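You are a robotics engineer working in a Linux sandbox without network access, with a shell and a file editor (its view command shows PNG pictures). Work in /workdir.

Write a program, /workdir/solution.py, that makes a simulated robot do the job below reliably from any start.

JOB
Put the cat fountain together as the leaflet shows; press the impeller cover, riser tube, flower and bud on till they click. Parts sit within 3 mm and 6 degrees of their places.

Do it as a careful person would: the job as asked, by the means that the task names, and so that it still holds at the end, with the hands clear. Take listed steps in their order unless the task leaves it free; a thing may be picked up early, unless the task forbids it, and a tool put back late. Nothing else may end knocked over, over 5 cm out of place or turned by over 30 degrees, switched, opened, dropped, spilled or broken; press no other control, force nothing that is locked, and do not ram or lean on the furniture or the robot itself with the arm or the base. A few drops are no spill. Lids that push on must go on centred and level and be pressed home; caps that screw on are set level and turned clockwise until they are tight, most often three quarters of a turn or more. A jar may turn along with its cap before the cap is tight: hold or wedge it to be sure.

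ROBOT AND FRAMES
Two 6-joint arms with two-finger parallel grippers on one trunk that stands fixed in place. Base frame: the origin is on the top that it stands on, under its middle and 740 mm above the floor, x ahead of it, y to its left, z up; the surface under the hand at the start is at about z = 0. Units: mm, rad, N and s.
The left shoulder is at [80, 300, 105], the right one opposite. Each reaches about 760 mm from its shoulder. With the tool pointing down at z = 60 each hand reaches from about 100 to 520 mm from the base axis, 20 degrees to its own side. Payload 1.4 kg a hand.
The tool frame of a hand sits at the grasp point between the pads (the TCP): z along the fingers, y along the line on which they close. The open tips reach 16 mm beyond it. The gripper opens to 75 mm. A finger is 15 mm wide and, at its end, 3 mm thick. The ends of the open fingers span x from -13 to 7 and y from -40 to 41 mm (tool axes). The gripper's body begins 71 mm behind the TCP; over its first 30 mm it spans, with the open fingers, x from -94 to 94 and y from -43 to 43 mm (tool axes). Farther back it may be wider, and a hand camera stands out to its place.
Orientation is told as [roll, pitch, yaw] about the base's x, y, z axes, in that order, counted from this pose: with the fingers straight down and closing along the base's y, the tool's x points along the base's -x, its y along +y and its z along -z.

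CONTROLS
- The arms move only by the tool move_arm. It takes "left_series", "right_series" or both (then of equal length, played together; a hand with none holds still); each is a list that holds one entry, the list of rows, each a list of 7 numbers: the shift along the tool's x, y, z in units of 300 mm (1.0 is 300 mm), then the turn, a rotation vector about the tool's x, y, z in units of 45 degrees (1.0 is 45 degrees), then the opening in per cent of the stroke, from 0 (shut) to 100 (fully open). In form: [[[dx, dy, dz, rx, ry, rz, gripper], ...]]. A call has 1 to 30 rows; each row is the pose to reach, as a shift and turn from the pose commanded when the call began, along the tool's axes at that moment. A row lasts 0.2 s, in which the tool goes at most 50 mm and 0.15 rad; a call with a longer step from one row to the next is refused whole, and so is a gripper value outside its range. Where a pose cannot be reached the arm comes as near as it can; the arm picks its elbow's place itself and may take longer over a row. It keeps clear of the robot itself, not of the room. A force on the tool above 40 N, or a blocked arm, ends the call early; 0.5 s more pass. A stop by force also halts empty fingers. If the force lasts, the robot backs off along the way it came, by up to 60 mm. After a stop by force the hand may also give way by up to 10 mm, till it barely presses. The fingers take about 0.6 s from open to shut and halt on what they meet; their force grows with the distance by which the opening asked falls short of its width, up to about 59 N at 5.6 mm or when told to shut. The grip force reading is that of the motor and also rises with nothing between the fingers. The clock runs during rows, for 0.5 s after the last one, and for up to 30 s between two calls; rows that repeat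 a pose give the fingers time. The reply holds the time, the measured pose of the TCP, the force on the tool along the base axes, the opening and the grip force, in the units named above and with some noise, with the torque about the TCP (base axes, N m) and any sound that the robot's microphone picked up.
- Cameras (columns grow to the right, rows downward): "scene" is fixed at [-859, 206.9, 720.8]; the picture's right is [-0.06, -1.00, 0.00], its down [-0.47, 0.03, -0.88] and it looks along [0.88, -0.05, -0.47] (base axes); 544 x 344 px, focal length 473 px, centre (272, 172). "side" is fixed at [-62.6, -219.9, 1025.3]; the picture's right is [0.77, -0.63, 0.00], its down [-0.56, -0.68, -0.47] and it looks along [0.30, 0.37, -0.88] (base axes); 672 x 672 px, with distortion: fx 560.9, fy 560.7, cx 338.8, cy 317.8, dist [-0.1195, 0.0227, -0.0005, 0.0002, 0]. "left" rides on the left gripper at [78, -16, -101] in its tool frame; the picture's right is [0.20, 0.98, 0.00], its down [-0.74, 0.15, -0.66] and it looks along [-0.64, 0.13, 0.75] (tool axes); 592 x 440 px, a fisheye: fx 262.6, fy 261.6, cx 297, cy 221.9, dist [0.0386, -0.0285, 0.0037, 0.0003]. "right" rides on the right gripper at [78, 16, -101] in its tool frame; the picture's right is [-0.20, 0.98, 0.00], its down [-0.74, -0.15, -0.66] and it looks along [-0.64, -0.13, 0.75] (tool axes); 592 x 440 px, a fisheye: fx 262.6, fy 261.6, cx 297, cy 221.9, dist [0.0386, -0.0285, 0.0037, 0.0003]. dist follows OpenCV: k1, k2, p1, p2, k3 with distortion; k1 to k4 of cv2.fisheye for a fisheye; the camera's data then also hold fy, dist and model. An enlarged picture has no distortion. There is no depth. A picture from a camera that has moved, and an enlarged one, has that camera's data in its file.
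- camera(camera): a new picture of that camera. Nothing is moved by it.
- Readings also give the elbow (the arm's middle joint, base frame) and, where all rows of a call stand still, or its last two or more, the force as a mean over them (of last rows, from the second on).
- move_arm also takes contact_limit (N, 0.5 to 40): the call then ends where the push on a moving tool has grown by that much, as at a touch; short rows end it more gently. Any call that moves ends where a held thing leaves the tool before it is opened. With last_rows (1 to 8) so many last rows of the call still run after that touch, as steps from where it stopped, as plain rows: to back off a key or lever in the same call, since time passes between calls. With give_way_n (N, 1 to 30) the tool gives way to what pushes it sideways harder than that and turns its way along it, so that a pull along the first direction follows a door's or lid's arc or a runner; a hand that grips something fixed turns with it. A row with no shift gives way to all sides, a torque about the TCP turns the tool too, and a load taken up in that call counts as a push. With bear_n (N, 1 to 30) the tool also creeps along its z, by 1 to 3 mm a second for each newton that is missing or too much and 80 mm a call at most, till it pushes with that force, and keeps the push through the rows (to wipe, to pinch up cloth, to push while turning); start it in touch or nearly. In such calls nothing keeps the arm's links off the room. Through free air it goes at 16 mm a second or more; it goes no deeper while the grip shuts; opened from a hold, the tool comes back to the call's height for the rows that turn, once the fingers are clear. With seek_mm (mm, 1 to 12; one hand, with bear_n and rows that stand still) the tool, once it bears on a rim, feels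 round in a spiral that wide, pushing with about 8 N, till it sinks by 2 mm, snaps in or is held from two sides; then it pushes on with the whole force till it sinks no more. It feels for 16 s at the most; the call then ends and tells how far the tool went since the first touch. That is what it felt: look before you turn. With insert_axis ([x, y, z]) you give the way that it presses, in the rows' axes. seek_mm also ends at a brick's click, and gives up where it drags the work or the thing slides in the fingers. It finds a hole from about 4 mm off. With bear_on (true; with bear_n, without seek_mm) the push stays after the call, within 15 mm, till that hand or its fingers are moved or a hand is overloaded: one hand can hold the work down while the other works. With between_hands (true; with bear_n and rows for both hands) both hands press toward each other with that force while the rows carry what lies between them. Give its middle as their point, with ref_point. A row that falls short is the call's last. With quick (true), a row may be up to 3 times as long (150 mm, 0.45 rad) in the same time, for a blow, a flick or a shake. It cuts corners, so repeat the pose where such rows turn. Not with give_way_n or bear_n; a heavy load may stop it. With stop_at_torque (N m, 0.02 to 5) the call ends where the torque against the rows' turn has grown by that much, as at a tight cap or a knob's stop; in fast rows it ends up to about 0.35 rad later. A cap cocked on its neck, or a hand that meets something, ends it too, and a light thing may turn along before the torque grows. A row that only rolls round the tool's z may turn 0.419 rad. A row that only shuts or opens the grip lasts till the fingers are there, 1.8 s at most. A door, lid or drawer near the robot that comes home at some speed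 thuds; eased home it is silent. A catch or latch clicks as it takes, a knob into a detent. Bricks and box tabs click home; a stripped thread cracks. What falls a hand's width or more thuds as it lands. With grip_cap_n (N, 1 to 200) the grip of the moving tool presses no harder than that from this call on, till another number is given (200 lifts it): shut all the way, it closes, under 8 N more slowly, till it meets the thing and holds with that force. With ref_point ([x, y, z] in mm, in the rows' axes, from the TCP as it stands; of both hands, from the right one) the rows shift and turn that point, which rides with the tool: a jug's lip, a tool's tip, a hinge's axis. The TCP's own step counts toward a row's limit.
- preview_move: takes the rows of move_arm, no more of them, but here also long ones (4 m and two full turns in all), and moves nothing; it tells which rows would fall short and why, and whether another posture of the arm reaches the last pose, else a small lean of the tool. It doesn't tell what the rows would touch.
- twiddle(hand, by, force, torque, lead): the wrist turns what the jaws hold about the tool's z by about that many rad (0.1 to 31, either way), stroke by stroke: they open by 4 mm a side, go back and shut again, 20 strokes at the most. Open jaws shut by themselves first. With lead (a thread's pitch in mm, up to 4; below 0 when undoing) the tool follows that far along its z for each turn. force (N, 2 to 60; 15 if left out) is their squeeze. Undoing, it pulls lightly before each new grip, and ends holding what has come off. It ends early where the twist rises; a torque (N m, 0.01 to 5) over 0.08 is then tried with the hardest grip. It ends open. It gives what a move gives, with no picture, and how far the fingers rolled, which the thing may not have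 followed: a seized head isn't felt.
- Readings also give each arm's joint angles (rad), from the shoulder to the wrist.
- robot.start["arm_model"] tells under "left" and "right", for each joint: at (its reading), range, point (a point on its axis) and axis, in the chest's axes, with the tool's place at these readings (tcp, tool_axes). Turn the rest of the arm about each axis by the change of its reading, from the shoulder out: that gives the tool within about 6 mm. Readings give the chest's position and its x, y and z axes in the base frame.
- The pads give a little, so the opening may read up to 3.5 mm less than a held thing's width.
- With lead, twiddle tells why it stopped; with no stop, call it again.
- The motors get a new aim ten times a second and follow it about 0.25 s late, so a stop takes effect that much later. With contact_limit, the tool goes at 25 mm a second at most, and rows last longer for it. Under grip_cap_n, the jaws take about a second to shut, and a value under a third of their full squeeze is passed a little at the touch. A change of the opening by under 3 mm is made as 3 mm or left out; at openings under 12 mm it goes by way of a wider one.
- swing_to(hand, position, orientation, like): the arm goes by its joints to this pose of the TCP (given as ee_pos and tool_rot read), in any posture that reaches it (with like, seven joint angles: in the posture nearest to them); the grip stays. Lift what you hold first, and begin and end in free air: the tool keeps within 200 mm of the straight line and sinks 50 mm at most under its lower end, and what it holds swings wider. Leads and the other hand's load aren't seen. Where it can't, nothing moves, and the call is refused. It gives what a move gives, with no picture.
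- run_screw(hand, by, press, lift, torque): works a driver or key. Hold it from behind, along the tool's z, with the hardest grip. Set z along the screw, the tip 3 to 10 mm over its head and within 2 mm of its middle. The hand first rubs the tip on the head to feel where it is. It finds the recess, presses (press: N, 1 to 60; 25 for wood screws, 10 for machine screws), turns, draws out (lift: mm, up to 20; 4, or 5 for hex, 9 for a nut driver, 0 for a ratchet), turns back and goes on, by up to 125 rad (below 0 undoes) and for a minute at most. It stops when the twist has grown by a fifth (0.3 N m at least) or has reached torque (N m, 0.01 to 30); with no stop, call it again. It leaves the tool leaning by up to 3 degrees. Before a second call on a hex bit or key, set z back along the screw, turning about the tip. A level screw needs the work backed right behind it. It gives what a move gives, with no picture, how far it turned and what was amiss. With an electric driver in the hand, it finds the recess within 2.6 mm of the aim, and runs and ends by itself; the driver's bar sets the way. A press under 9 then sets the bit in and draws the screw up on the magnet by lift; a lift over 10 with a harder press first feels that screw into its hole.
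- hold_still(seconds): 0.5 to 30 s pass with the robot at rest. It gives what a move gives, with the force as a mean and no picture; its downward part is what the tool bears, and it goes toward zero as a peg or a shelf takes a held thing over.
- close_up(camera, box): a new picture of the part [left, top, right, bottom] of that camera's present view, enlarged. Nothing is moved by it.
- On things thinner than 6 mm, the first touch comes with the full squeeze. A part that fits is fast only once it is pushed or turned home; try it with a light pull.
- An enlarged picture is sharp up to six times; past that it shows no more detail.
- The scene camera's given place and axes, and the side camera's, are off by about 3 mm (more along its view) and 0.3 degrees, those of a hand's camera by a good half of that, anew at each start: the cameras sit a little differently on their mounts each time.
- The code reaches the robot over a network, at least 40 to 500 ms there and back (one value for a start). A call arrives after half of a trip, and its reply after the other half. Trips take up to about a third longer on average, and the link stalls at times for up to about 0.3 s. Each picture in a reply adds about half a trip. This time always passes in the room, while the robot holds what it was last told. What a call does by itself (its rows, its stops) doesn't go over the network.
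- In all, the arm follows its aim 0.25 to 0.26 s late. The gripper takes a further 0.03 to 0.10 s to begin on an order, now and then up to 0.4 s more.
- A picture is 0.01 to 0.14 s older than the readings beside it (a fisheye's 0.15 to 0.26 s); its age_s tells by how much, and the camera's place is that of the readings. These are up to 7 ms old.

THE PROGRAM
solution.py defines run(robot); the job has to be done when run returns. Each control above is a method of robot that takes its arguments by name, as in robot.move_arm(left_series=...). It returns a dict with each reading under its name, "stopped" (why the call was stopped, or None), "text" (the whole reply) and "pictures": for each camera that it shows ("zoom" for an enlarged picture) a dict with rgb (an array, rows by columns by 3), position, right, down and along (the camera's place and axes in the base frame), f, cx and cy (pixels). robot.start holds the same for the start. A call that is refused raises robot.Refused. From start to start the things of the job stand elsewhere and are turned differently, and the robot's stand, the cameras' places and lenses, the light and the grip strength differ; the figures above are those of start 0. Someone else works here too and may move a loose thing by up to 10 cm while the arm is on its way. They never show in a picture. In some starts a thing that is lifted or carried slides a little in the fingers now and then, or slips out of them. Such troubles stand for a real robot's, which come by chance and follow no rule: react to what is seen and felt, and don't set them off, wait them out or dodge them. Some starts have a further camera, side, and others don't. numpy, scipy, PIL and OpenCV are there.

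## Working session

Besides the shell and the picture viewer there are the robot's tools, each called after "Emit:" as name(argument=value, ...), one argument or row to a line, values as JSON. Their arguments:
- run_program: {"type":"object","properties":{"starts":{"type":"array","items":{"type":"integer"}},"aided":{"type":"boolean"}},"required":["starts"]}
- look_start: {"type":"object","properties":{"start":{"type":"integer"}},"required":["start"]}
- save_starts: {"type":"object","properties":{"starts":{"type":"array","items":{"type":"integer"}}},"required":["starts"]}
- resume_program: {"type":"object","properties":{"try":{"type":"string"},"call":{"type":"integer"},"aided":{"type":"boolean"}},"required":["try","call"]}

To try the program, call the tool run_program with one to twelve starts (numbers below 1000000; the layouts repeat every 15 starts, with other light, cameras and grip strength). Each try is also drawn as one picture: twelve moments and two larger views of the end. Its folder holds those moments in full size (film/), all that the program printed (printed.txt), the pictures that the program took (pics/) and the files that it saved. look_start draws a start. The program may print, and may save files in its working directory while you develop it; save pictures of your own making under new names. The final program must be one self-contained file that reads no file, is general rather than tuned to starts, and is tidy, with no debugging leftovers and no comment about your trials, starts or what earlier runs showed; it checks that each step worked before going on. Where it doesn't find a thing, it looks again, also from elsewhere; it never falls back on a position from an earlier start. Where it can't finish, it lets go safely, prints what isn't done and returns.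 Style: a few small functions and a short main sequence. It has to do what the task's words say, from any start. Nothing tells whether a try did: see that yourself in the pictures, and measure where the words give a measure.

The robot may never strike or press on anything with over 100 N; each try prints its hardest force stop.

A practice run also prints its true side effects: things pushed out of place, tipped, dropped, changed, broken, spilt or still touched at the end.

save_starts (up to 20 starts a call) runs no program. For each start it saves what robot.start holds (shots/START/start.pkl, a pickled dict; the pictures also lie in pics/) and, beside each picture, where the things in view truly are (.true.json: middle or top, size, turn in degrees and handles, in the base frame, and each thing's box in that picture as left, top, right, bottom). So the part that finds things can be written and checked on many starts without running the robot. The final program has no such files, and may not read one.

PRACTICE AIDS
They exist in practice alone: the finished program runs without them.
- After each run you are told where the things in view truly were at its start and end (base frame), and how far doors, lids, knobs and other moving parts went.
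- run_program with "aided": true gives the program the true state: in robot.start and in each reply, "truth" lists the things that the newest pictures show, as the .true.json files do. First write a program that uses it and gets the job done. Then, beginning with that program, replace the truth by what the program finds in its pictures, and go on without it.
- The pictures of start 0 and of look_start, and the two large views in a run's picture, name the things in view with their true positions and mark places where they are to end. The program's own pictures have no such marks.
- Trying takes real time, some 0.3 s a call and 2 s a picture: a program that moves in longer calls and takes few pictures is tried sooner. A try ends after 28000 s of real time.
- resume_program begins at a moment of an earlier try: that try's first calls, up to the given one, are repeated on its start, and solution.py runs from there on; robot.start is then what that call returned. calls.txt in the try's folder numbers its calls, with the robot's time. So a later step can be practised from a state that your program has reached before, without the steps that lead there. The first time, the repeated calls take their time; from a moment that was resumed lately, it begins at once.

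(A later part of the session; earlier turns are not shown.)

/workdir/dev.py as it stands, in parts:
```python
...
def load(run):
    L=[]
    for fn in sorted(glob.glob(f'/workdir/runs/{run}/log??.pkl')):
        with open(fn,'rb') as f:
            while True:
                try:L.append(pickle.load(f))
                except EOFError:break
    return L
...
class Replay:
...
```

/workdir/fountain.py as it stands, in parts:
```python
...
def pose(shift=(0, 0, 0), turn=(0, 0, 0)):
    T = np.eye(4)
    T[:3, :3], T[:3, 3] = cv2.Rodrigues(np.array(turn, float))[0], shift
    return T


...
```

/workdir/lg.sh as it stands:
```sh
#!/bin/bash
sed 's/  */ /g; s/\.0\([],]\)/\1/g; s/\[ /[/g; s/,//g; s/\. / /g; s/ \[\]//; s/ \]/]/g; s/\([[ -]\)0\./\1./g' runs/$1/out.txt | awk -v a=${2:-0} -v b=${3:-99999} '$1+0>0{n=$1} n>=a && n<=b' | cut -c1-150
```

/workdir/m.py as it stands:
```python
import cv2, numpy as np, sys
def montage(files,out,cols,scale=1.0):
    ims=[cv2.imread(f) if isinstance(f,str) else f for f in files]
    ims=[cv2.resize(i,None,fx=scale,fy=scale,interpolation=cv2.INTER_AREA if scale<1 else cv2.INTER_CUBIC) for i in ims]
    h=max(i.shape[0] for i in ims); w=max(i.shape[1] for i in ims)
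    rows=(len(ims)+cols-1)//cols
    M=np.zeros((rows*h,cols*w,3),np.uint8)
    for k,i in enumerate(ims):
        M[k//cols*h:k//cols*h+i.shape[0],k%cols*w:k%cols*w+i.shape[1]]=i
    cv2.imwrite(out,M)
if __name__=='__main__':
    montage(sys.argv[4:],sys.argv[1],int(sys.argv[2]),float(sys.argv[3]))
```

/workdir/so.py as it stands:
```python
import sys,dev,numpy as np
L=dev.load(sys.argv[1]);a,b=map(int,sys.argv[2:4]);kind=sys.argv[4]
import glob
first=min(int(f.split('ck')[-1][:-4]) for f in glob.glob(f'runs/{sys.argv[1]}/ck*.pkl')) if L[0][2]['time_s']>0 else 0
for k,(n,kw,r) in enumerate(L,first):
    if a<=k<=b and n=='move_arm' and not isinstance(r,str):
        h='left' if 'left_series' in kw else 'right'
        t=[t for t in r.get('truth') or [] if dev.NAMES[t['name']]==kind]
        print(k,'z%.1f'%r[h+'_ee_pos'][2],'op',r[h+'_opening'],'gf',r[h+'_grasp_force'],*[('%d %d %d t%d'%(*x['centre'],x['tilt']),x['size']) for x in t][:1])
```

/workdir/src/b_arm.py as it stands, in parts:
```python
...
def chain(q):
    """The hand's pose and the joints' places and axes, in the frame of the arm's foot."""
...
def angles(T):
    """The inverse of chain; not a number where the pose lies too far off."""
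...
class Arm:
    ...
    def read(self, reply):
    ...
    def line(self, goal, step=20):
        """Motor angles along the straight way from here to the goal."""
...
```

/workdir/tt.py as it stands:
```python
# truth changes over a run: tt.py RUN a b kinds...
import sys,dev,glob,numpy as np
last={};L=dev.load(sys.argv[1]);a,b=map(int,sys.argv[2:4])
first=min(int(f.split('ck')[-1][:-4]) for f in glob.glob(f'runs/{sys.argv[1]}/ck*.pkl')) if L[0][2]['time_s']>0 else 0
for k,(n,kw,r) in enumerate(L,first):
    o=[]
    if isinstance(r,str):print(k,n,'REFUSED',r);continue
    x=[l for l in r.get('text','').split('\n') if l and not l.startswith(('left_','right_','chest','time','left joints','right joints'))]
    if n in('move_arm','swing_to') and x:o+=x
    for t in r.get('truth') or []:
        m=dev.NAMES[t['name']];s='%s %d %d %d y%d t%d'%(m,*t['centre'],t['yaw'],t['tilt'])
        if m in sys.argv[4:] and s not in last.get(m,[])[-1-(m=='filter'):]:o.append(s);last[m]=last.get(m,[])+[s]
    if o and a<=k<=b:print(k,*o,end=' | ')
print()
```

```bash
cd /workdir && python m.py v/a.png 3 0.6 runs/021_start34/f165_sleeve.jpg runs/021_start35/f165_sleeve.jpg runs/021_start41/f334_sleeve.jpg runs/021_start34/f182_sleeve.jpg runs/021_start35/f171_sleeve.jpg runs/021_start41/f340_sleeve.jpg; python so.py 021_start34 178 183 sleeve;python so.py 021_start35 168 173 sleeve; python so.py 021_start41 337 342 sleeve; python so.py 017_start36 180 216 sleeve | cut -c1-50; python so.py 023_start35 166 172 sleeve
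```

```text
178 z35.5 op 27.6 gf 0.1 ('505 670 12 t0', [47.0, 47.0, 24.0])
179 z34.4 op 27.6 gf 0.1 ('505 670 12 t0', [47.0, 47.0, 24.0])
180 z34.5 op 4.5 gf 11.2 ('506 671 14 t4', [47.0, 47.0, 24.0])
181 z63.5 op 4.5 gf 11.8 ('506 671 43 t4', [47.0, 47.0, 24.0])
183 z230.3 op 4.5 gf 11.3 ('209 429 209 t5', [47.0, 47.0, 24.0])
168 z37.6 op 26.2 gf 0.2 ('403 685 12 t0', [47.0, 47.0, 24.0])
169 z37.5 op 7.8 gf 7.7 ('403 684 12 t1', [47.0, 47.0, 24.0])
170 z71.0 op 5.7 gf 11.8 ('402 685 46 t3', [47.0, 47.0, 24.0])
172 z231.4 op 5.7 gf 11.6 ('220 441 210 t25', [47.0, 47.0, 24.0])
173 z229.1 op 5.7 gf 12.0 ('214 426 207 t26', [47.0, 47.0, 24.0])
337 z32.6 op 26.5 gf 0.0 ('192 523 12 t0', [47.0, 47.0, 24.0])
338 z32.7 op 5.5 gf 9.6 ('193 523 13 t1', [47.0, 47.0, 24.0])
339 z64.2 op 5.5 gf 10.3 ('194 524 44 t1', [47.0, 47.0, 24.0])
341 z232.1 op 5.5 gf 10.5 ('210 435 222 t27', [47.0, 47.0, 24.0])
180 z23.6 op 65.1 gf 0.1 ('436 378 12 t0', [47.0, 
181 z23.7 op 38.4 gf 12.7 ('436 377 12 t0', [47.0,
182 z53.6 op 31.8 gf 10.5 ('436 377 39 t0', [47.0,
184 z189.2 op 31.5 gf 10.0 ('350 182 177 t12', [47
185 z102.2 op 31.5 gf 9.7 ('322 93 88 t0', [47.0, 
188 z86.5 op 31.5 gf 9.8 ('321 121 73 t1', [47.0, 
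189 z81.7 op 31.5 gf 9.5 ('321 122 68 t0', [47.0, 
191 z81.8 op 31.5 gf 9.9 ('322 121 68 t0', [47.0, 
192 z82.0 op 31.5 gf 10.1 ('322 122 68 t0', [47.0,
193 z82.0 op 31.5 gf 9.9 ('322 122 68 t0', [47.0, 
194 z82.1 op 31.5 gf 10.2 ('323 121 68 t0', [47.0,
195 z82.0 op 31.5 gf 10.1 ('323 121 68 t0', [47.0,
196 z82.0 op 31.5 gf 10.0 ('323 121 68 t0', [47.0,
197 z77.9 op 31.5 gf 10.2 ('323 121 64 t0', [47.0,
198 z77.3 op 31.5 gf 9.7 ('323 121 64 t0', [47.0, 
200 z81.9 op 31.5 gf 9.8 ('323 121 68 t0', [47.0, 
201 z81.1 op 31.5 gf 10.1 ('323 121 68 t0', [47.0,
202 z81.1 op 31.5 gf 10.2 ('323 121 68 t0', [47.0,
203 z77.9 op 31.5 gf 10.0 ('323 121 64 t1', [47.0,
204 z77.5 op 31.5 gf 10.4 ('323 121 64 t0', [47.0,
206 z82.0 op 31.5 gf 9.3 ('322 121 68 t0', [47.0, 
207 z82.1 op 31.5 gf 9.9 ('322 121 68 t0', [47.0, 
208 z82.2 op 31.5 gf 10.0 ('323 122 68 t0', [47.0,
209 z82.2 op 31.5 gf 10.0 ('323 122 68 t0', [47.0,
210 z82.4 op 31.5 gf 9.4 ('324 123 69 t1', [47.0, 
211 z82.3 op 31.5 gf 9.9 ('324 123 69 t1', [47.0, 
212 z78.1 op 31.5 gf 9.6 ('323 123 64 t1', [47.0, 
213 z77.1 op 31.5 gf 10.4 ('323 124 64 t0', [47.0,
214 z76.6 op 31.5 gf 9.7 ('324 124 64 t0', [47.0, 
216 z82.8 op 31.5 gf 10.0 ('323 122 70 t1', [47.0,
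166 z28.9 op 65.1 gf 0.1 ('403 685 12 t0', [47.0, 47.0, 24.0])
167 z35.5 op 65.1 gf 0.0 ('403 685 12 t0', [47.0, 47.0, 24.0])
168 z35.0 op 44.3 gf 0.5 ('404 685 12 t0', [47.0, 47.0, 24.0])
169 z228.9 op 44.3 gf 1.2 ('221 408 210 t3', [47.0, 47.0, 24.0])
172 z263.1 op 75.1 gf 0.0 ('207 420 12 t0', [47.0, 47.0, 24.0])
```

View /workdir/v/a.png

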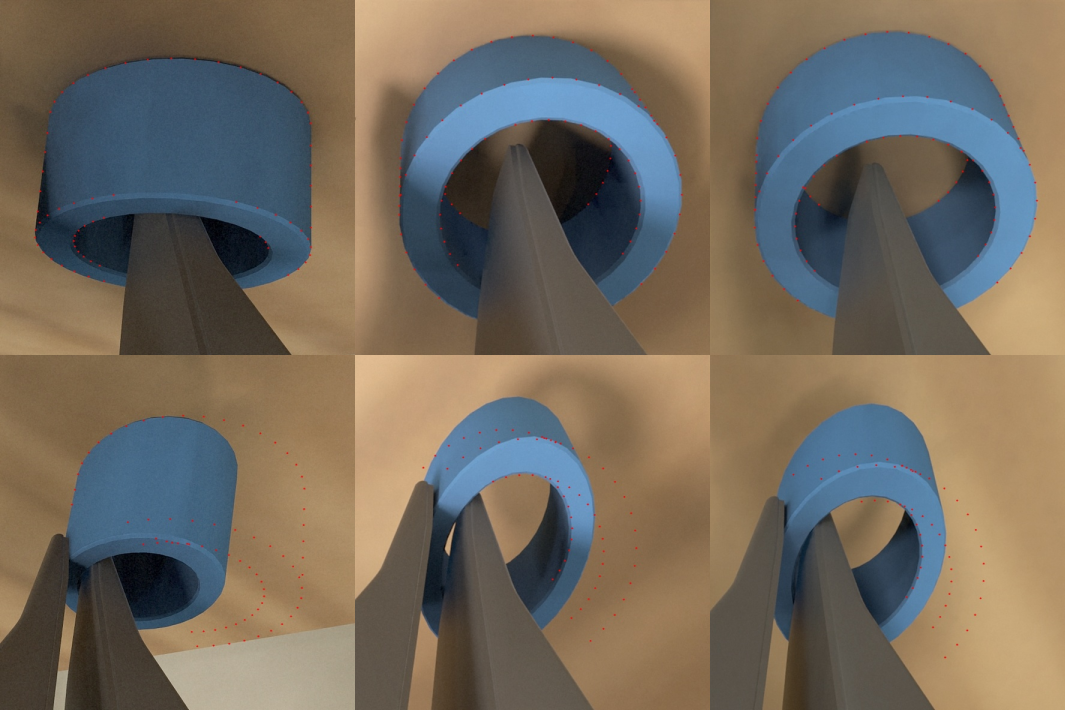

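```bash
cd /workdir && python so.py 028_start46 55 62 pump | cut -c1-60; python tt.py 028_start46 55 70; echo; python so.py 028_start48 60 68 pump| cut -c1-60;python tt.py 028_start48 55 70; python so.py 028_start48 228 240 sleeve| cut -c1-60;  python tt.py 028_start48 228 245; ./lg.sh 028_start51 46 156; python tt.py 028_start51 0 156 pump basin
```

```text
55 z27.5 op 60.0 gf 0.0 ('552 226 22 t0', [74.0, 42.0, 44.0]
56 z27.7 op 60.0 gf 0.1 ('552 226 22 t0', [74.0, 42.0, 44.0]
57 z28.1 op 60.0 gf 0.0 ('552 226 22 t0', [74.0, 42.0, 44.0]
58 z29.4 op 60.0 gf 0.1 ('552 226 22 t0', [74.0, 42.0, 44.0]
59 z30.0 op 60.0 gf 0.1 ('552 226 22 t0', [74.0, 42.0, 44.0]
60 z31.3 op 60.0 gf 0.1 ('552 226 22 t0', [74.0, 42.0, 44.0]
61 z31.0 op 60.0 gf 0.1 ('552 226 22 t0', [74.0, 42.0, 44.0]
62 z32.3 op 60.0 gf 0.0 ('552 226 22 t0', [74.0, 42.0, 44.0]
65 stopped in row 6 (left hand): the held thing left the tool; the commanded pose is now the measured one | 

60 z42.7 op 60.1 gf 0.0 ('429 106 22 t0', [74.0, 42.0, 44.0]
61 z43.3 op 60.1 gf 0.0 ('429 106 22 t0', [74.0, 42.0, 44.0]
62 z42.8 op 60.1 gf 0.1 ('429 106 22 t0', [74.0, 42.0, 44.0]
63 z42.8 op 60.1 gf 0.1 ('429 106 22 t0', [74.0, 42.0, 44.0]
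64 z42.8 op 60.1 gf 0.0 ('429 106 22 t0', [74.0, 42.0, 44.0]
65 z42.8 op 60.1 gf 0.0 ('429 106 22 t0', [74.0, 42.0, 44.0]
66 z42.8 op 60.1 gf 0.1 ('429 106 22 t0', [74.0, 42.0, 44.0]
67 z44.6 op 60.1 gf 0.0 ('429 106 22 t0', [74.0, 42.0, 44.0]
68 z44.5 op 41.6 gf 38.2 ('431 106 22 t0', [74.0, 42.0, 44.0
69 stopped in row 8 (right hand): the held thing left the tool; the commanded pose is now the measured one | 
228 z26.7 op 65.5 gf 0.2 ('343 558 12 t0', [47.0, 47.0, 24.0
229 z26.7 op 65.5 gf 0.1 ('343 558 12 t0', [47.0, 47.0, 24.0
230 z26.7 op 65.5 gf 0.1 ('343 558 12 t0', [47.0, 47.0, 24.0
231 z26.5 op 65.5 gf 0.2 ('343 558 12 t0', [47.0, 47.0, 24.0
232 z26.3 op 65.5 gf 0.1 ('343 558 12 t0', [47.0, 47.0, 24.0
233 z26.3 op 65.5 gf 0.1 ('343 558 12 t0', [47.0, 47.0, 24.0
234 z26.4 op 40.0 gf 2.0 ('343 558 12 t0', [47.0, 47.0, 24.0
235 z52.3 op 40.0 gf 2.1 ('343 558 37 t1', [47.0, 47.0, 24.0
236 z158.6 op 35.4 gf 3.9 ('190 145 130 t2', [47.0, 47.0, 24
237 z158.7 op 35.4 gf 3.4 ('190 145 130 t2', [47.0, 47.0, 24
239 z129.1 op 20.3 gf 0.0 ('168 153 60 t68', [47.0, 47.0, 24
240 z129.1 op 38.5 gf 0.1 ('168 153 60 t68', [47.0, 47.0, 24
239 stopped in row 5 (left hand): the held thing left the tool; the commanded pose is now the measured one | 
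46 found basin [299.3 79.4 .1 0 0 -2.1]
46 found dish [319.6 -168.6 .1 -0 -0 1.6]
46 found deck [280.3 314.6 -.2 -0 -0 .2]
46 found tube [483.7 -176.5 8.6 0 -0 0]
46 found stand [484.2 -144 1.8 -0 -0 -1.6]
46 found pump [481.4 202 .8 -0 -0 2.2]
46 found filter [277.8 -414.6 .6 -0 0 -0]
46 found filter [518.5 -302 .6 0 0 -0]
46 found flower [335.2 528.1 -.8 0 -0 .3]
46 found sleeve [438 379.4 .7 0 -0 -0]
46 found cover [465.8 297.8 1.3 0 -0 .2]
46 found bud [246.1 -309 1.7 0 -0 -0]
46 found impeller [479.2 34.3 -.3 0 -0 -.2]
46 found leaflet [643.4 -164.3 3.1 .2 2.1 2.1]
46 == pump left 12.0 False
50 fit pump .03 moved [-11.3 -10.1 2.8 .1 -.1 -.1] err [-40.8 -77.3 3.7] true [537 276 22] 0
TROUBLE the pump is not where it was
95 check pump .11 3
95 found pump [540.1 276.7 .7 -0 0 2.1]
95 == pump left 12.0 False
99 fit pump .74 moved [3.8 1.5 2.2 0 .4 .6] err [-.3 3.2 3] true [537 276 22] 0
101 fit pump .7 moved [-.3 -1.4 -1.5 -0 .5 0] err [1 3.7 1.4] true [537 276 22] 0
127 gripped 41.8 [-1.4 -1.3 -3]
133 fit pump .69 moved [0 -1.9 -.4 -0 -.1 -.3] err [-3.3 -.9 1.4] true [311 100 75] 0
133 held [-.1 2 -.4 -0 .1 -.3]
134 fit basin .73 moved [1.9 -3.1 .4 -.1 .4 -.4] err [-2.4 -.2 .5] true [298 79 48] 0
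137 fit basin .67 moved [-.3 0 -.3 .1 -.1 -.1] err [-2.2 .5 .3] true [298 79 48] 0
142 dip 0 0 0 [.4 .2 1.3] .48 [-5.3 4.1 2.6]
143 dip 0 0 5 [-.2 1.2 1.2] .57 [-3.8 2.3 2.3]
144 dip 0 0 9 [.6 3.6 .8] 1.28 [-2.1 2 3.1]
145 fit pump .7 moved [.1 .1 -.1 .2 .1 .1] err [-4 -1.1 2] true [310 102 37] 1
145 held [-.2 -0 -0 -.2 -.1 .1]
150 dip 0 0 0 [-1.1 .4 -2.5] .88 [-1.9 2.3 -.1]
151 sink [-1.4 0 -6.6] [3.9 -4.6 3.6]
152 sink [-1.2 .3 .9] [1 -1.8 9.7]
156 fit pump .73 moved [.2 .4 .2 .2 .1 -.1] err [-3.5 -.1 2.1] true [308 98 30] 0
156 off [.5 -1 1.9 .1 .3 -.3]
156 == impeller left 10.0 False
0 basin 298 79 48 y-118 t0 pump 479 201 22 y126 t0 | 49 pump 537 276 22 y124 t0 | 127 pump 538 276 22 y123 t0 | 128 pump 535 276 47 y123 t0 | 129 pump 322 120 181 y-141 t8 | 130 pump 309 101 148 y-117 t4 | 132 pump 311 100 75 y-117 t0 | 135 pump 309 99 52 y-118 t0 | 136 pump 309 98 41 y-118 t0 | 139 pump 309 99 38 y-118 t0 | 141 pump 309 98 38 y-118 t0 | 143 pump 309 99 38 y-118 t0 | 144 pump 310 102 37 y-118 t1 | 146 pump 308 98 39 y-118 t0 | 148 pump 309 97 39 y-118 t0 | 150 pump 308 98 34 y-118 t1 | 151 pump 308 98 30 y-118 t0 | 
```

```bash
cd /workdir && cat > hs.py <<'E'
# slides seen by check_load
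import sys,re,glob,numpy as np
for f in sorted(sum((glob.glob(f'runs/{p}*/out.txt') for p in sys.argv[1:]),[])):
    o=[];kind=None
    for l in open(f):
        m=re.search(r'== (\w+)',l)
        if m:kind=m[1]
        m=re.match(r'(\d+) held \[(.*)\]',l)
        if m:
            v=np.array(m[2].split(),float)
            if len(v)==6 and (abs(v[:3]).max()>2.2 or abs(v[3:5]).max()>3 or kind in('deck','dish','pump') and abs(v[5])>3):o.append('%s %s %s'%(m[1],kind,v.round().astype(int)))
        if 'left the tool' in l:o.append('DROP '+kind)
    print(f.split('/')[1],*o,sep=' | ')
E
python hs.py 018 019 02; python tj.py 028_start51 102 127 | cut -c1-100
```

```text
018_start35 | 73 pump [2 0 2 0 2 0]
018_start36 | 147 impeller [-2  0 -2  0  0 -2]
018_start41
018_start42
019_start36
020_start34
020_start35
020_start41
021_start34
021_start35 | 68 pump [ 0  0 -2  0  1  0]
021_start41
022_start35
023_start35 | DROP sleeve
024_start35
025_start35
026_start35 | 421 dish [1 0 0 1 0 7] | 472 dish [ 4  0  0  0 20  0]
027_start35 | 421 dish [0 0 0 1 0 7]
028_start46 | DROP pump
028_start47
028_start48 | DROP pump | DROP sleeve
028_start49
028_start51
028_start52 | 104 pump [ 0  1 -3  0  1  0]
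102 move_ 1 dq [-0.7  0.1  0.7 -0.7  0.3 -1.2] aim-q [ 2.  1. -6.  1.  0.  0.] tau/K [  3.  11.  17.
103 move_ 2 dq [ 0.  -0.9  0.6 -9.1 13.6 -0. ] aim-q [ 2. -9. -6. -5.  0.  0.] tau/K [  5.  12.  21.
104 move_ 2 dq [-0.   1.6 -3.1 -7.4 -0.8 -0.4] aim-q [  2. -10.  -3.   2.   1.   1.] tau/K [  1. -10
105 move_ 2 dq [ 0.2 -1.5  2.6  5.   0.4  0.5] aim-q [ 1. -7. -6. -1.  0.  0.] tau/K [  1.  11.  25.
106 move_ 2 dq [-0.3  1.2 -2.8  1.3  0.   0.3] aim-q [  2. -10.  -3.  -2.   0.  -0.] tau/K [ -1.  -3
107 move_ 2 dq [ 0.3 -1.9  0.9 -0.4 -0.8 -0.1] aim-q [ 1. -6. -4. -2.  1.  0.] tau/K [-1.  3.  8. 66
108 move_ 2 dq [0. 0. 0. 0. 0. 0.] aim-q [ 1. -7. -4. -2.  1.  0.] tau/K [ 1. -5. -0. 22.  4.  2.]
109 move_ 2 dq [ 0.3 -1.1  1.1 -0.6 -0.  -0.3] aim-q [ 1. -6. -5. -1.  1.  0.] tau/K [ 0.  9. 15. 95
110 move_ 2 dq [-0.3  1.1 -1.1  0.6  0.   0.3] aim-q [ 1. -7. -4. -2.  1.  0.] tau/K [ 0.  3.  5. 28
111 move_ 2 dq [ 0.  -0.6  0.   0.   0.   0. ] aim-q [ 1. -6. -4. -2.  1.  0.] tau/K [-0.  3. 10. 85
112 move_ 2 dq [-1.5 -1.3  2.6 -1.5  0.4 -0.4] aim-q [ 3. -5. -6. -0.  1.  0.] tau/K [ -1.   8.  21.
113 move_ 2 dq [ 1.4 -0.5  0.1 -0.3  0.4  0.7] aim-q [ 2. -6. -6.  0.  0. -0.] tau/K [ -1.  10.  20.
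114 move_ 2 dq [-0.3  0.5 -1.1  0.3  0.   0.3] aim-q [ 2. -6. -5. -0.  0. -1.] tau/K [ 4. -2.  3. 35
115 move_ 2 dq [-0.   0.  -0.1  0.3 -0.1 -1.4] aim-q [ 2. -6. -5. -1.  0.  1.] tau/K [ 6. -2.  2. 33
116 move_ 2 dq [-0.3 -1.5  1.9 -0.8  0.   0.3] aim-q [ 2. -4. -7.  0.  0.  0.] tau/K [  2.  10.  21.
117 move_ 2 dq [ 0.6  1.4 -1.8  0.8  0.1  0.8] aim-q [ 2. -7. -5. -1.  0. -0.] tau/K [  0.  -2.  -3.
118 move_ 2 dq [-0.  -0.4  0.8 -0.7  0.   0. ] aim-q [ 2. -5. -6.  0.  0. -0.] tau/K [-1.  4.  4. 22
119 move_ 2 dq [-0.6  0.1 -0.1  0.2 -0.1 -0.8] aim-q [ 2. -6. -6. -0.  0.  0.] tau/K [ 1. -0.  7. 72
120 move_ 2 dq [ 0.3  0.4 -1.4  0.7 -0.  -0.3] aim-q [ 2. -6. -5. -1.  0.  1.] tau/K [ 4. -8. -5. -6
121 move_ 2 dq [ 0.  -1.4  3.1 -2.1  0.4  0.8] aim-q [ 2. -4. -8.  1.  0.  0.] tau/K [ 3.  2.  6. 47
122 move_ 2 dq [ 0.3 -0.   0.   0.  -0.  -0.3] aim-q [ 2. -6. -8.  1.  0.  0.] tau/K [ -3.   4.  13.
123 move_ 2 dq [-0.1  0.5 -1.1  0.6  0.   0.1] aim-q [ 2. -6. -7.  1.  0.  0.] tau/K [-0. -3.  4. 52
124 move_ 2 dq [-0.2  0.9 -2.3  1.7 -0.4 -0.6] aim-q [ 2. -6. -4. -1.  0.  1.] tau/K [ 6. -9. -6. -9
125 move_ 2 dq [ 0.   0.   0.6 -0.3  0.   0. ] aim-q [ 2. -5. -5. -1.  0.  1.] tau/K [ 0. -2.  6. 71
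126 move_ 2 dq [ 1.2 -0.5  0.9 -0.6  0.1  0.8] aim-q [ 1. -5. -6. -0.  0. -0.] tau/K [ 0.  2.  7. 63
127 move_ 2 dq [ 0.1  0.4 -0.2  0.7 -0.7 -0.2] aim-q [ 1. -6. -6. -1.  1.  0.] tau/K [ 1.  6. 13. 97
```

```bash
cd /workdir && ./lg.sh 028_start47 258 348 | grep -v check; ./lg.sh 028_start51 465 500; tail -5 runs/028_start51/printed.txt; cat rp.py
```

```text
258 fit tube .91 moved [-1.3 -0 .4 -.1 -.2 -0] err [-.3 .4 1.4] true [305 279 85] 0
258 off [.1 -.8 -.2 -.1 -.1 0]
258 == deck left 6.0 False
262 fit deck .86 moved [.8 0 1 -0 0 -.1] err [.4 .7 1.5] true [246 467 11] 0
264 fit deck .82 moved [.4 -.6 .2 -.2 -0 -.1] err [.8 0 1.7] true [246 467 11] 0
267 gripped 30.0 [-.2 -.1 -.7]
272 fit deck .81 moved [.3 .5 .1 0 -0 .2] err [-.5 .1 1.3] true [335 188 156] 0
272 held [.2 .6 .1 0 -0 .1]
273 fit basin .54 moved [.2 0 .4 0 -.2 0] err [-.6 -.2 .6] true [306 280 48] 0
274 fit tube .89 moved [.2 -.1 -.9 .1 -.1 0] err [-.5 .5 .9] true [305 279 85] 0
TROUBLE the left arm does not reach
303 sink [0 .9 1] [5.1 3.4 7.1]
304 sink [.1 .8 1] [3.9 4.2 7.7]
307 == deck left 6.0 False
311 fit deck .88 moved [-.2 .6 1.2 .1 .1 .7] err [-.6 1 1.2] true [345 500 11] 0
313 fit deck .81 moved [.3 .1 .8 .2 -.1 .1] err [-.5 1.2 2.1] true [345 500 11] 0
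318 gripped 31.1 [.6 -.8 .6]
323 fit deck .81 moved [-.2 .3 -.3 0 .3 -.1] err [-.7 1.3 2.2] true [336 370 154] 1
323 held [-.1 .3 -.3 0 .3 -.1]
324 fit basin .55 moved [.4 -1 1.2 0 -.3 -.2] err [-.7 1.2 .9] true [306 280 48] 0
325 fit tube .93 moved [-.5 0 -.6 -.1 .1 -0] err [-.4 1.4 1.5] true [305 279 85] 0
328 fit deck .81 moved [.1 .1 0 -.1 -0 -0] err [.1 .3 1.8] true [305 281 143] 0
328 held [.1 .1 -0 -.1 -0 0]
333 dip 0 0 0 [.5 -.1 -2.2] .63 [-2.3 .6 -.8]
334 sink [.3 .5 -10.5] [6.5 .2 2.1]
336 fit deck .73 moved [-0 -0 .3 -0 -0 0] err [.2 .8 2.4] true [305 280 109] 0
336 held [0 -0 .3 -0 -0 0]
339 dip 0 0 0 [-0 .1 -2.8] .35 [-3.4 .6 -1.3]
340 sink [.2 .6 -9.5] [6.1 .5 1.7]
341 sink [-0 .2 12.3] [6.7 1 1.7]
342 sink [-0 .4 4.6] [.1 1.3 2.9]
343 sink [0 .1 .5] [1.7 2.3 7.1]
344 sink [.1 .4 .3] [1.2 .9 9.8]
348 fit deck .83 moved [-.2 -.4 -.1 -.1 0 -.1] err [-.4 0 2.1] true [305 280 77] 0
348 off [-0 -.4 .7 -.2 .1 .1]
348 == filter right 12.0 [370 25.]
465 fit tube .9 moved [-1.3 -.2 0 -0 -0 0] err [-1.2 -1.1 -.2] true [298 78 85] 0
465 off [-2.3 -.7 -2 0 0 .1]
465 == deck left 12.0 False
470 fit deck .81 moved [-1.3 1.7 3.1 -.3 -.1 -0] err [-1.3 3.1 2.9] true [280 313 11] 0
472 fit deck .75 moved [.2 -.1 -.2 -.4 -.2 -0] err [-1.1 3.1 2.7] true [280 313 11] 0
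479 gripped 30.9 [0 -.8 -.5]
484 fit deck .75 moved [.9 1.7 .1 .3 -.2 .1] err [-1.9 1.8 1.9] true [372 153 153] 1
484 held [-.5 1.7 .2 .3 0 0]
485 fit basin .5 moved [-1 -3.2 .1 -0 -.1 .5] err [-1.3 2.4 .1] true [298 79 48] 0
486 fit tube .85 moved [-2.1 1.1 .6 0 .1 0] err [-1.6 2.4 .5] true [298 78 85] 0
TROUBLE the left arm does not reach
END 5
# replays a logged run from one of its checkpoints: job=at(run,n)
import dev,harness as H,glob,numpy as np
from fountain import *
import fountain as F
def at(run,n):
    R=dev.Replay(run);H.S['r']=R;job,_,R.truth,st=H.U(open(f'runs/{run}/ck{n:03d}.pkl','rb')).load()
    first=min(int(f.split('ck')[-1][:-4]) for f in glob.glob(f'runs/{run}/ck*.pkl')) if R.start['time_s']>0 else 0
    R.n=n-first;R.start=dev.unpack(st);return job
```

```bash
cd /workdir && cat tp.py | head -30; python - <<'E'
import json,glob,numpy as np,dev,collections
D=collections.defaultdict(list)
for s in range(15):
    seen={}
    for f in glob.glob(f'shots/{s}/pics/*.true.json')+glob.glob(f'shots/{s}/*.true.json'):
        J=json.load(open(f))
        for t in (J if isinstance(J,list) else J.get('things')):
            seen[(t['name'],tuple(t['centre']))]=t
    for (n,c),t in seen.items():
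        D[dev.NAMES[n]].append(int(min(np.hypot(c[0]-60,c[1]-y) for y in(300,-300))))
for k,v in D.items():print(k,len(v),sorted(v)[:2],sorted(v)[-8:])
E
```

```text
import sys,time,pickle,dev,lay
from fountain import *
class R:pass
for s in map(int,sys.argv[1:]):
    r=R();r.start=pickle.load(open(f'shots/{s}/start.pkl','rb'));arms=[Arm(r,n) for n in('left','right')]
    for a,b in(arms,arms[::-1]):
        a.other=b;a.q=a.aim=PARK*a.mirror;B=a.hand_balls(75);a.parked=np.vstack([np.c_[apply(a.hand(),B[:,:3]),B[:,3]],a.arm_balls(a.q)])
    P=[Part(dev.NAMES[t['name']],dev.tpose(t),LEAFLET if t['name']=='leaflet' else None) for t in lay.layout(s)]+[Part('trunk',place(),TRUNK)]+[Part('foot',a.foot,FOOT) for a in arms]
    done=[];out=[];t0=time.time()
    for st in STEPS:
        p=next((p for p in P if p.kind==st.kind and p not in done),None)
        if p is None: out.append(st.kind+' unseen');continue
        done.append(p);seat=next(h for h in P if h.kind==st.host).pose@pose(st.seat);o=st.kind[:4]+':'
        try:
            for _ in range(3):
                g,H,stop=plan(arms,p,seat,st.depth+8,P);a=g.arm;o+='%s%d'%(a.name[0].upper(),g.tilt)+('*' if g.cost>(g.tilt/15)**2+1.5 else '')
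                a.grip=a.opening=gap(g.width);a.q=a.aim=route(a,place(z=30)@H,P)[-1];a.load=p;a.held=inv(H)@p.pose;a.grip=a.opening=g.width
                T,l=(seat,st.depth+8) if stop is None else (stop,30)
                c,H=best_turn(g,p,T,l,P);a.q=a.aim=route(a,place(z=l)@H,P)[-1];a.load=None;p.pose=T
                if stop is None:break
                o+='>'
        except Trouble as e: o+='!!'+str(e)
        for a in arms:a.load=None
        p.pose=seat;out.append(o)
    print(s,' '.join(out),'%.0fs'%(time.time()-t0),flush=True)
basin 15 [178, 180] [289, 298, 304, 324, 345, 354, 365, 369]
pump 15 [193, 361] [430, 430, 497, 534, 549, 551, 558, 569]
impeller 15 [205, 262] [409, 428, 447, 447, 484, 493, 536, 558]
sleeve 15 [259, 266] [506, 515, 538, 578, 627, 659, 667, 738]
deck 15 [174, 184] [298, 299, 300, 407, 433, 444, 471, 572]
filter 30 [137, 139] [466, 491, 493, 510, 531, 586, 641, 653]
dish 15 [225, 234] [270, 291, 305, 306, 309, 312, 322, 374]
cover 15 [117, 353] [439, 455, 482, 485, 486, 523, 536, 626]
tube 15 [247, 261] [398, 399, 400, 437, 441, 463, 463, 520]
flower 15 [314, 353] [549, 569, 592, 607, 669, 711, 720, 774]
bud 15 [84, 100] [225, 308, 413, 420, 438, 487, 497, 552]
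stand 15 [278, 290] [393, 409, 414, 419, 438, 450, 451, 491]
leaflet 14 [544, 547] [599, 613, 628, 662, 667, 695, 730, 736]
```

```bash
cd /workdir && python tt.py 017_start36 150 216 cover pump | cut -c1-700; ./lg.sh 017_start36 181 200; python so.py 017_start35 190 206 sleeve | cut -c1-50; python m.py v/a.png 3 0.5 runs/017_start36/f199_sleeve.jpg runs/017_start35/f205_sleeve.jpg runs/017_start35/f197_sleeve.jpg
```

```text
151 cover 320 121 65 y49 t1 | 152 cover 320 122 60 y49 t1 | 155 cover 321 121 60 y49 t1 | 156 cover 321 121 60 y49 t0 | 157 cover 321 121 60 y49 t1 | 158 cover 320 122 55 y49 t1 | 159 cover 318 123 47 y49 t1 | 160 cover 319 123 47 y49 t1 | 161 pump 314 108 22 y-117 t0 cover 319 123 47 y49 t0 | 162 cover 319 123 46 y49 t0 | 163 cover 319 124 46 y49 t0 | 164 cover 319 124 46 y49 t1 | 168 pump 314 109 22 y-117 t0 cover 320 122 42 y47 t0 | 198 cover 320 122 42 y48 t0 | 203 cover 320 122 42 y48 t1 | 204 cover 320 122 42 y48 t0 | 206 cover 321 122 42 y48 t0 | 212 cover 320 122 42 y48 t1 | 213 cover 321 122 42 y49 t0 | 215 cover 321 122 42 y50 t0 | 
181 gripped 38.4 [-.8 -.9 -.1]
183 fit sleeve .25 moved [-1.2 .7 -2.6 -0 -0 -.2] err [-1.1 -.6 1.2] true [436 377 39] 0
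183 held [-1.2 -.7 -2.6 -0 -0 -.2]
186 fit sleeve .28 moved [.6 .4 -.2 .4 .2 0] err [.5 1.1 1.1] true [322 93 88] 0
186 held [.2 .7 -.2 0 .5 0]
187 fit pump .7 moved [-.3 .2 -0 -0 .1 -.1] err [1.3 1.1 2.9] true [314 109 22] 0
190 fit pump .65 moved [-.4 .4 -.3 -.1 -.1 .2] err [2 1.3 2.5] true [314 109 22] 0
196 nudged 6 [-.6 1 -4.3 0]
197 dip 0 0 [.7 -1 .3]
198 sink [-.1 -1.1 21] [3.5 -4.9 7.5]
199 fit sleeve .26 moved [-.3 -.5 -.3 -.4 -.1 0] err [-.8 1.5 .6] true [323 121 64] 0
199 held [.1 -.4 -.3 -.1 -.4 0]
190 z32.5 op 65.1 gf 0.0 ('403 685 12 t0', [47.0, 
191 z32.5 op 37.8 gf 6.1 ('404 686 12 t0', [47.0, 
192 z67.6 op 34.6 gf 7.3 ('404 686 49 t2', [47.0, 
194 z219.0 op 34.6 gf 6.7 ('389 369 204 t11', [47.
195 z171.5 op 34.6 gf 7.1 ('240 225 161 t3', [47.0
196 z108.3 op 34.3 gf 6.3 ('216 218 98 t0', [47.0,
199 z93.0 op 34.3 gf 6.2 ('216 243 83 t1', [47.0, 
200 z84.5 op 34.3 gf 6.3 ('215 246 75 t1', [47.0, 
202 z84.3 op 34.3 gf 6.2 ('217 245 75 t1', [47.0, 
203 z80.2 op 34.3 gf 5.5 ('216 246 71 t1', [47.0, 
204 z80.4 op 34.3 gf 5.9 ('216 246 71 t1', [47.0, 
206 z83.6 op 34.3 gf 5.7 ('216 249 75 t1', [47.0, 
```

View /workdir/v/a.png

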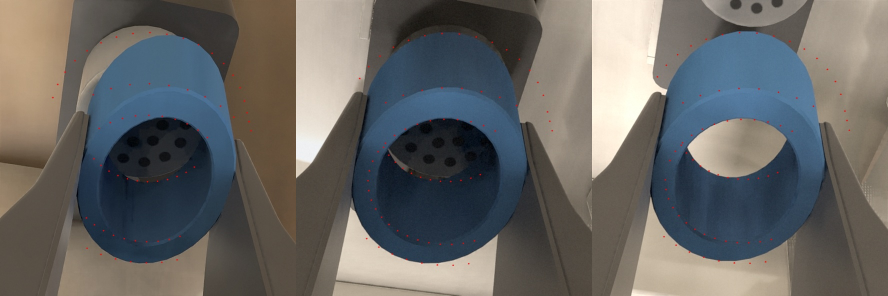

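```bash
cd /workdir && cat > kk.py <<'E'
import sys,dev,numpy as np,fountain as F,glob,pickle
rows=[]
for run in sys.argv[1:]:
    R=dev.Replay(run);A={n:F.Arm(R,n) for n in('left','right')}
    for k,(n,kw,r) in enumerate(R.L):
        if k==0 or isinstance(r,str):continue
        if n=='swing_to': a=A[kw['hand']];a.aim=F.angles(F.inv(a.foot)@F.pose(kw['position'],F.Rotation.from_euler('xyz',kw['orientation']).as_rotvec()));a.read(r)
        elif n=='move_arm':
            a=A['left' if 'left_series' in kw else 'right'];q0=a.q;S=kw[a.name+'_series'][0]
            aims=[F.angles(F.chain(a.aim)[0]@F.pose(*(np.array(s[:6])*[-300,300,-300,-np.pi/4,np.pi/4,-np.pi/4]).reshape(2,3))) for s in S];a0=a.aim;a.aim=aims[-1];a.read(r)
            if r['stopped']:a.aim=a.q
            if len(S)==2 and abs(aims[0]-aims[1]).max()>.005:
                rows.append((int(run[-2:]),a.side,k,np.hypot(*F.chain(q0)[0][:2,3]),aims[0]-q0,aims[1]-q0,a.q-q0,a0-q0))
pickle.dump(rows,open('/tmp/kk.pkl','wb'))
import cv2
im=np.full((560,1200,3),255,np.uint8)
for i,j in enumerate((1,3,4)):
  for m,(lo,hi) in enumerate(((0,350),(350,999))):
    ox,oy=200+400*i,140+280*m
    for g in range(-50,51,10):cv2.line(im,(ox+int(g*3.6),oy-130),(ox+int(g*3.6),oy+130),(220,)*3 if g else (0,)*3)
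    for g in range(-20,21,10):cv2.line(im,(ox-190,oy+g*6),(ox+190,oy+g*6),(220,)*3 if g else (0,)*3)
    for s,side,k,r,p,c,d,b in rows:
        if abs(p-c)[j]>.005 and lo<r<hi:cv2.circle(im,(ox+int(p[j]*3600),oy-int(d[j]*6000)),2,[int(x) for x in np.random.default_rng(s*2+side).integers(0,220,3)],-1)
cv2.imwrite('v/a.png',im);print(len(rows))
E
python kk.py $(cd runs; ls -d 028*)
```

```text
488
```

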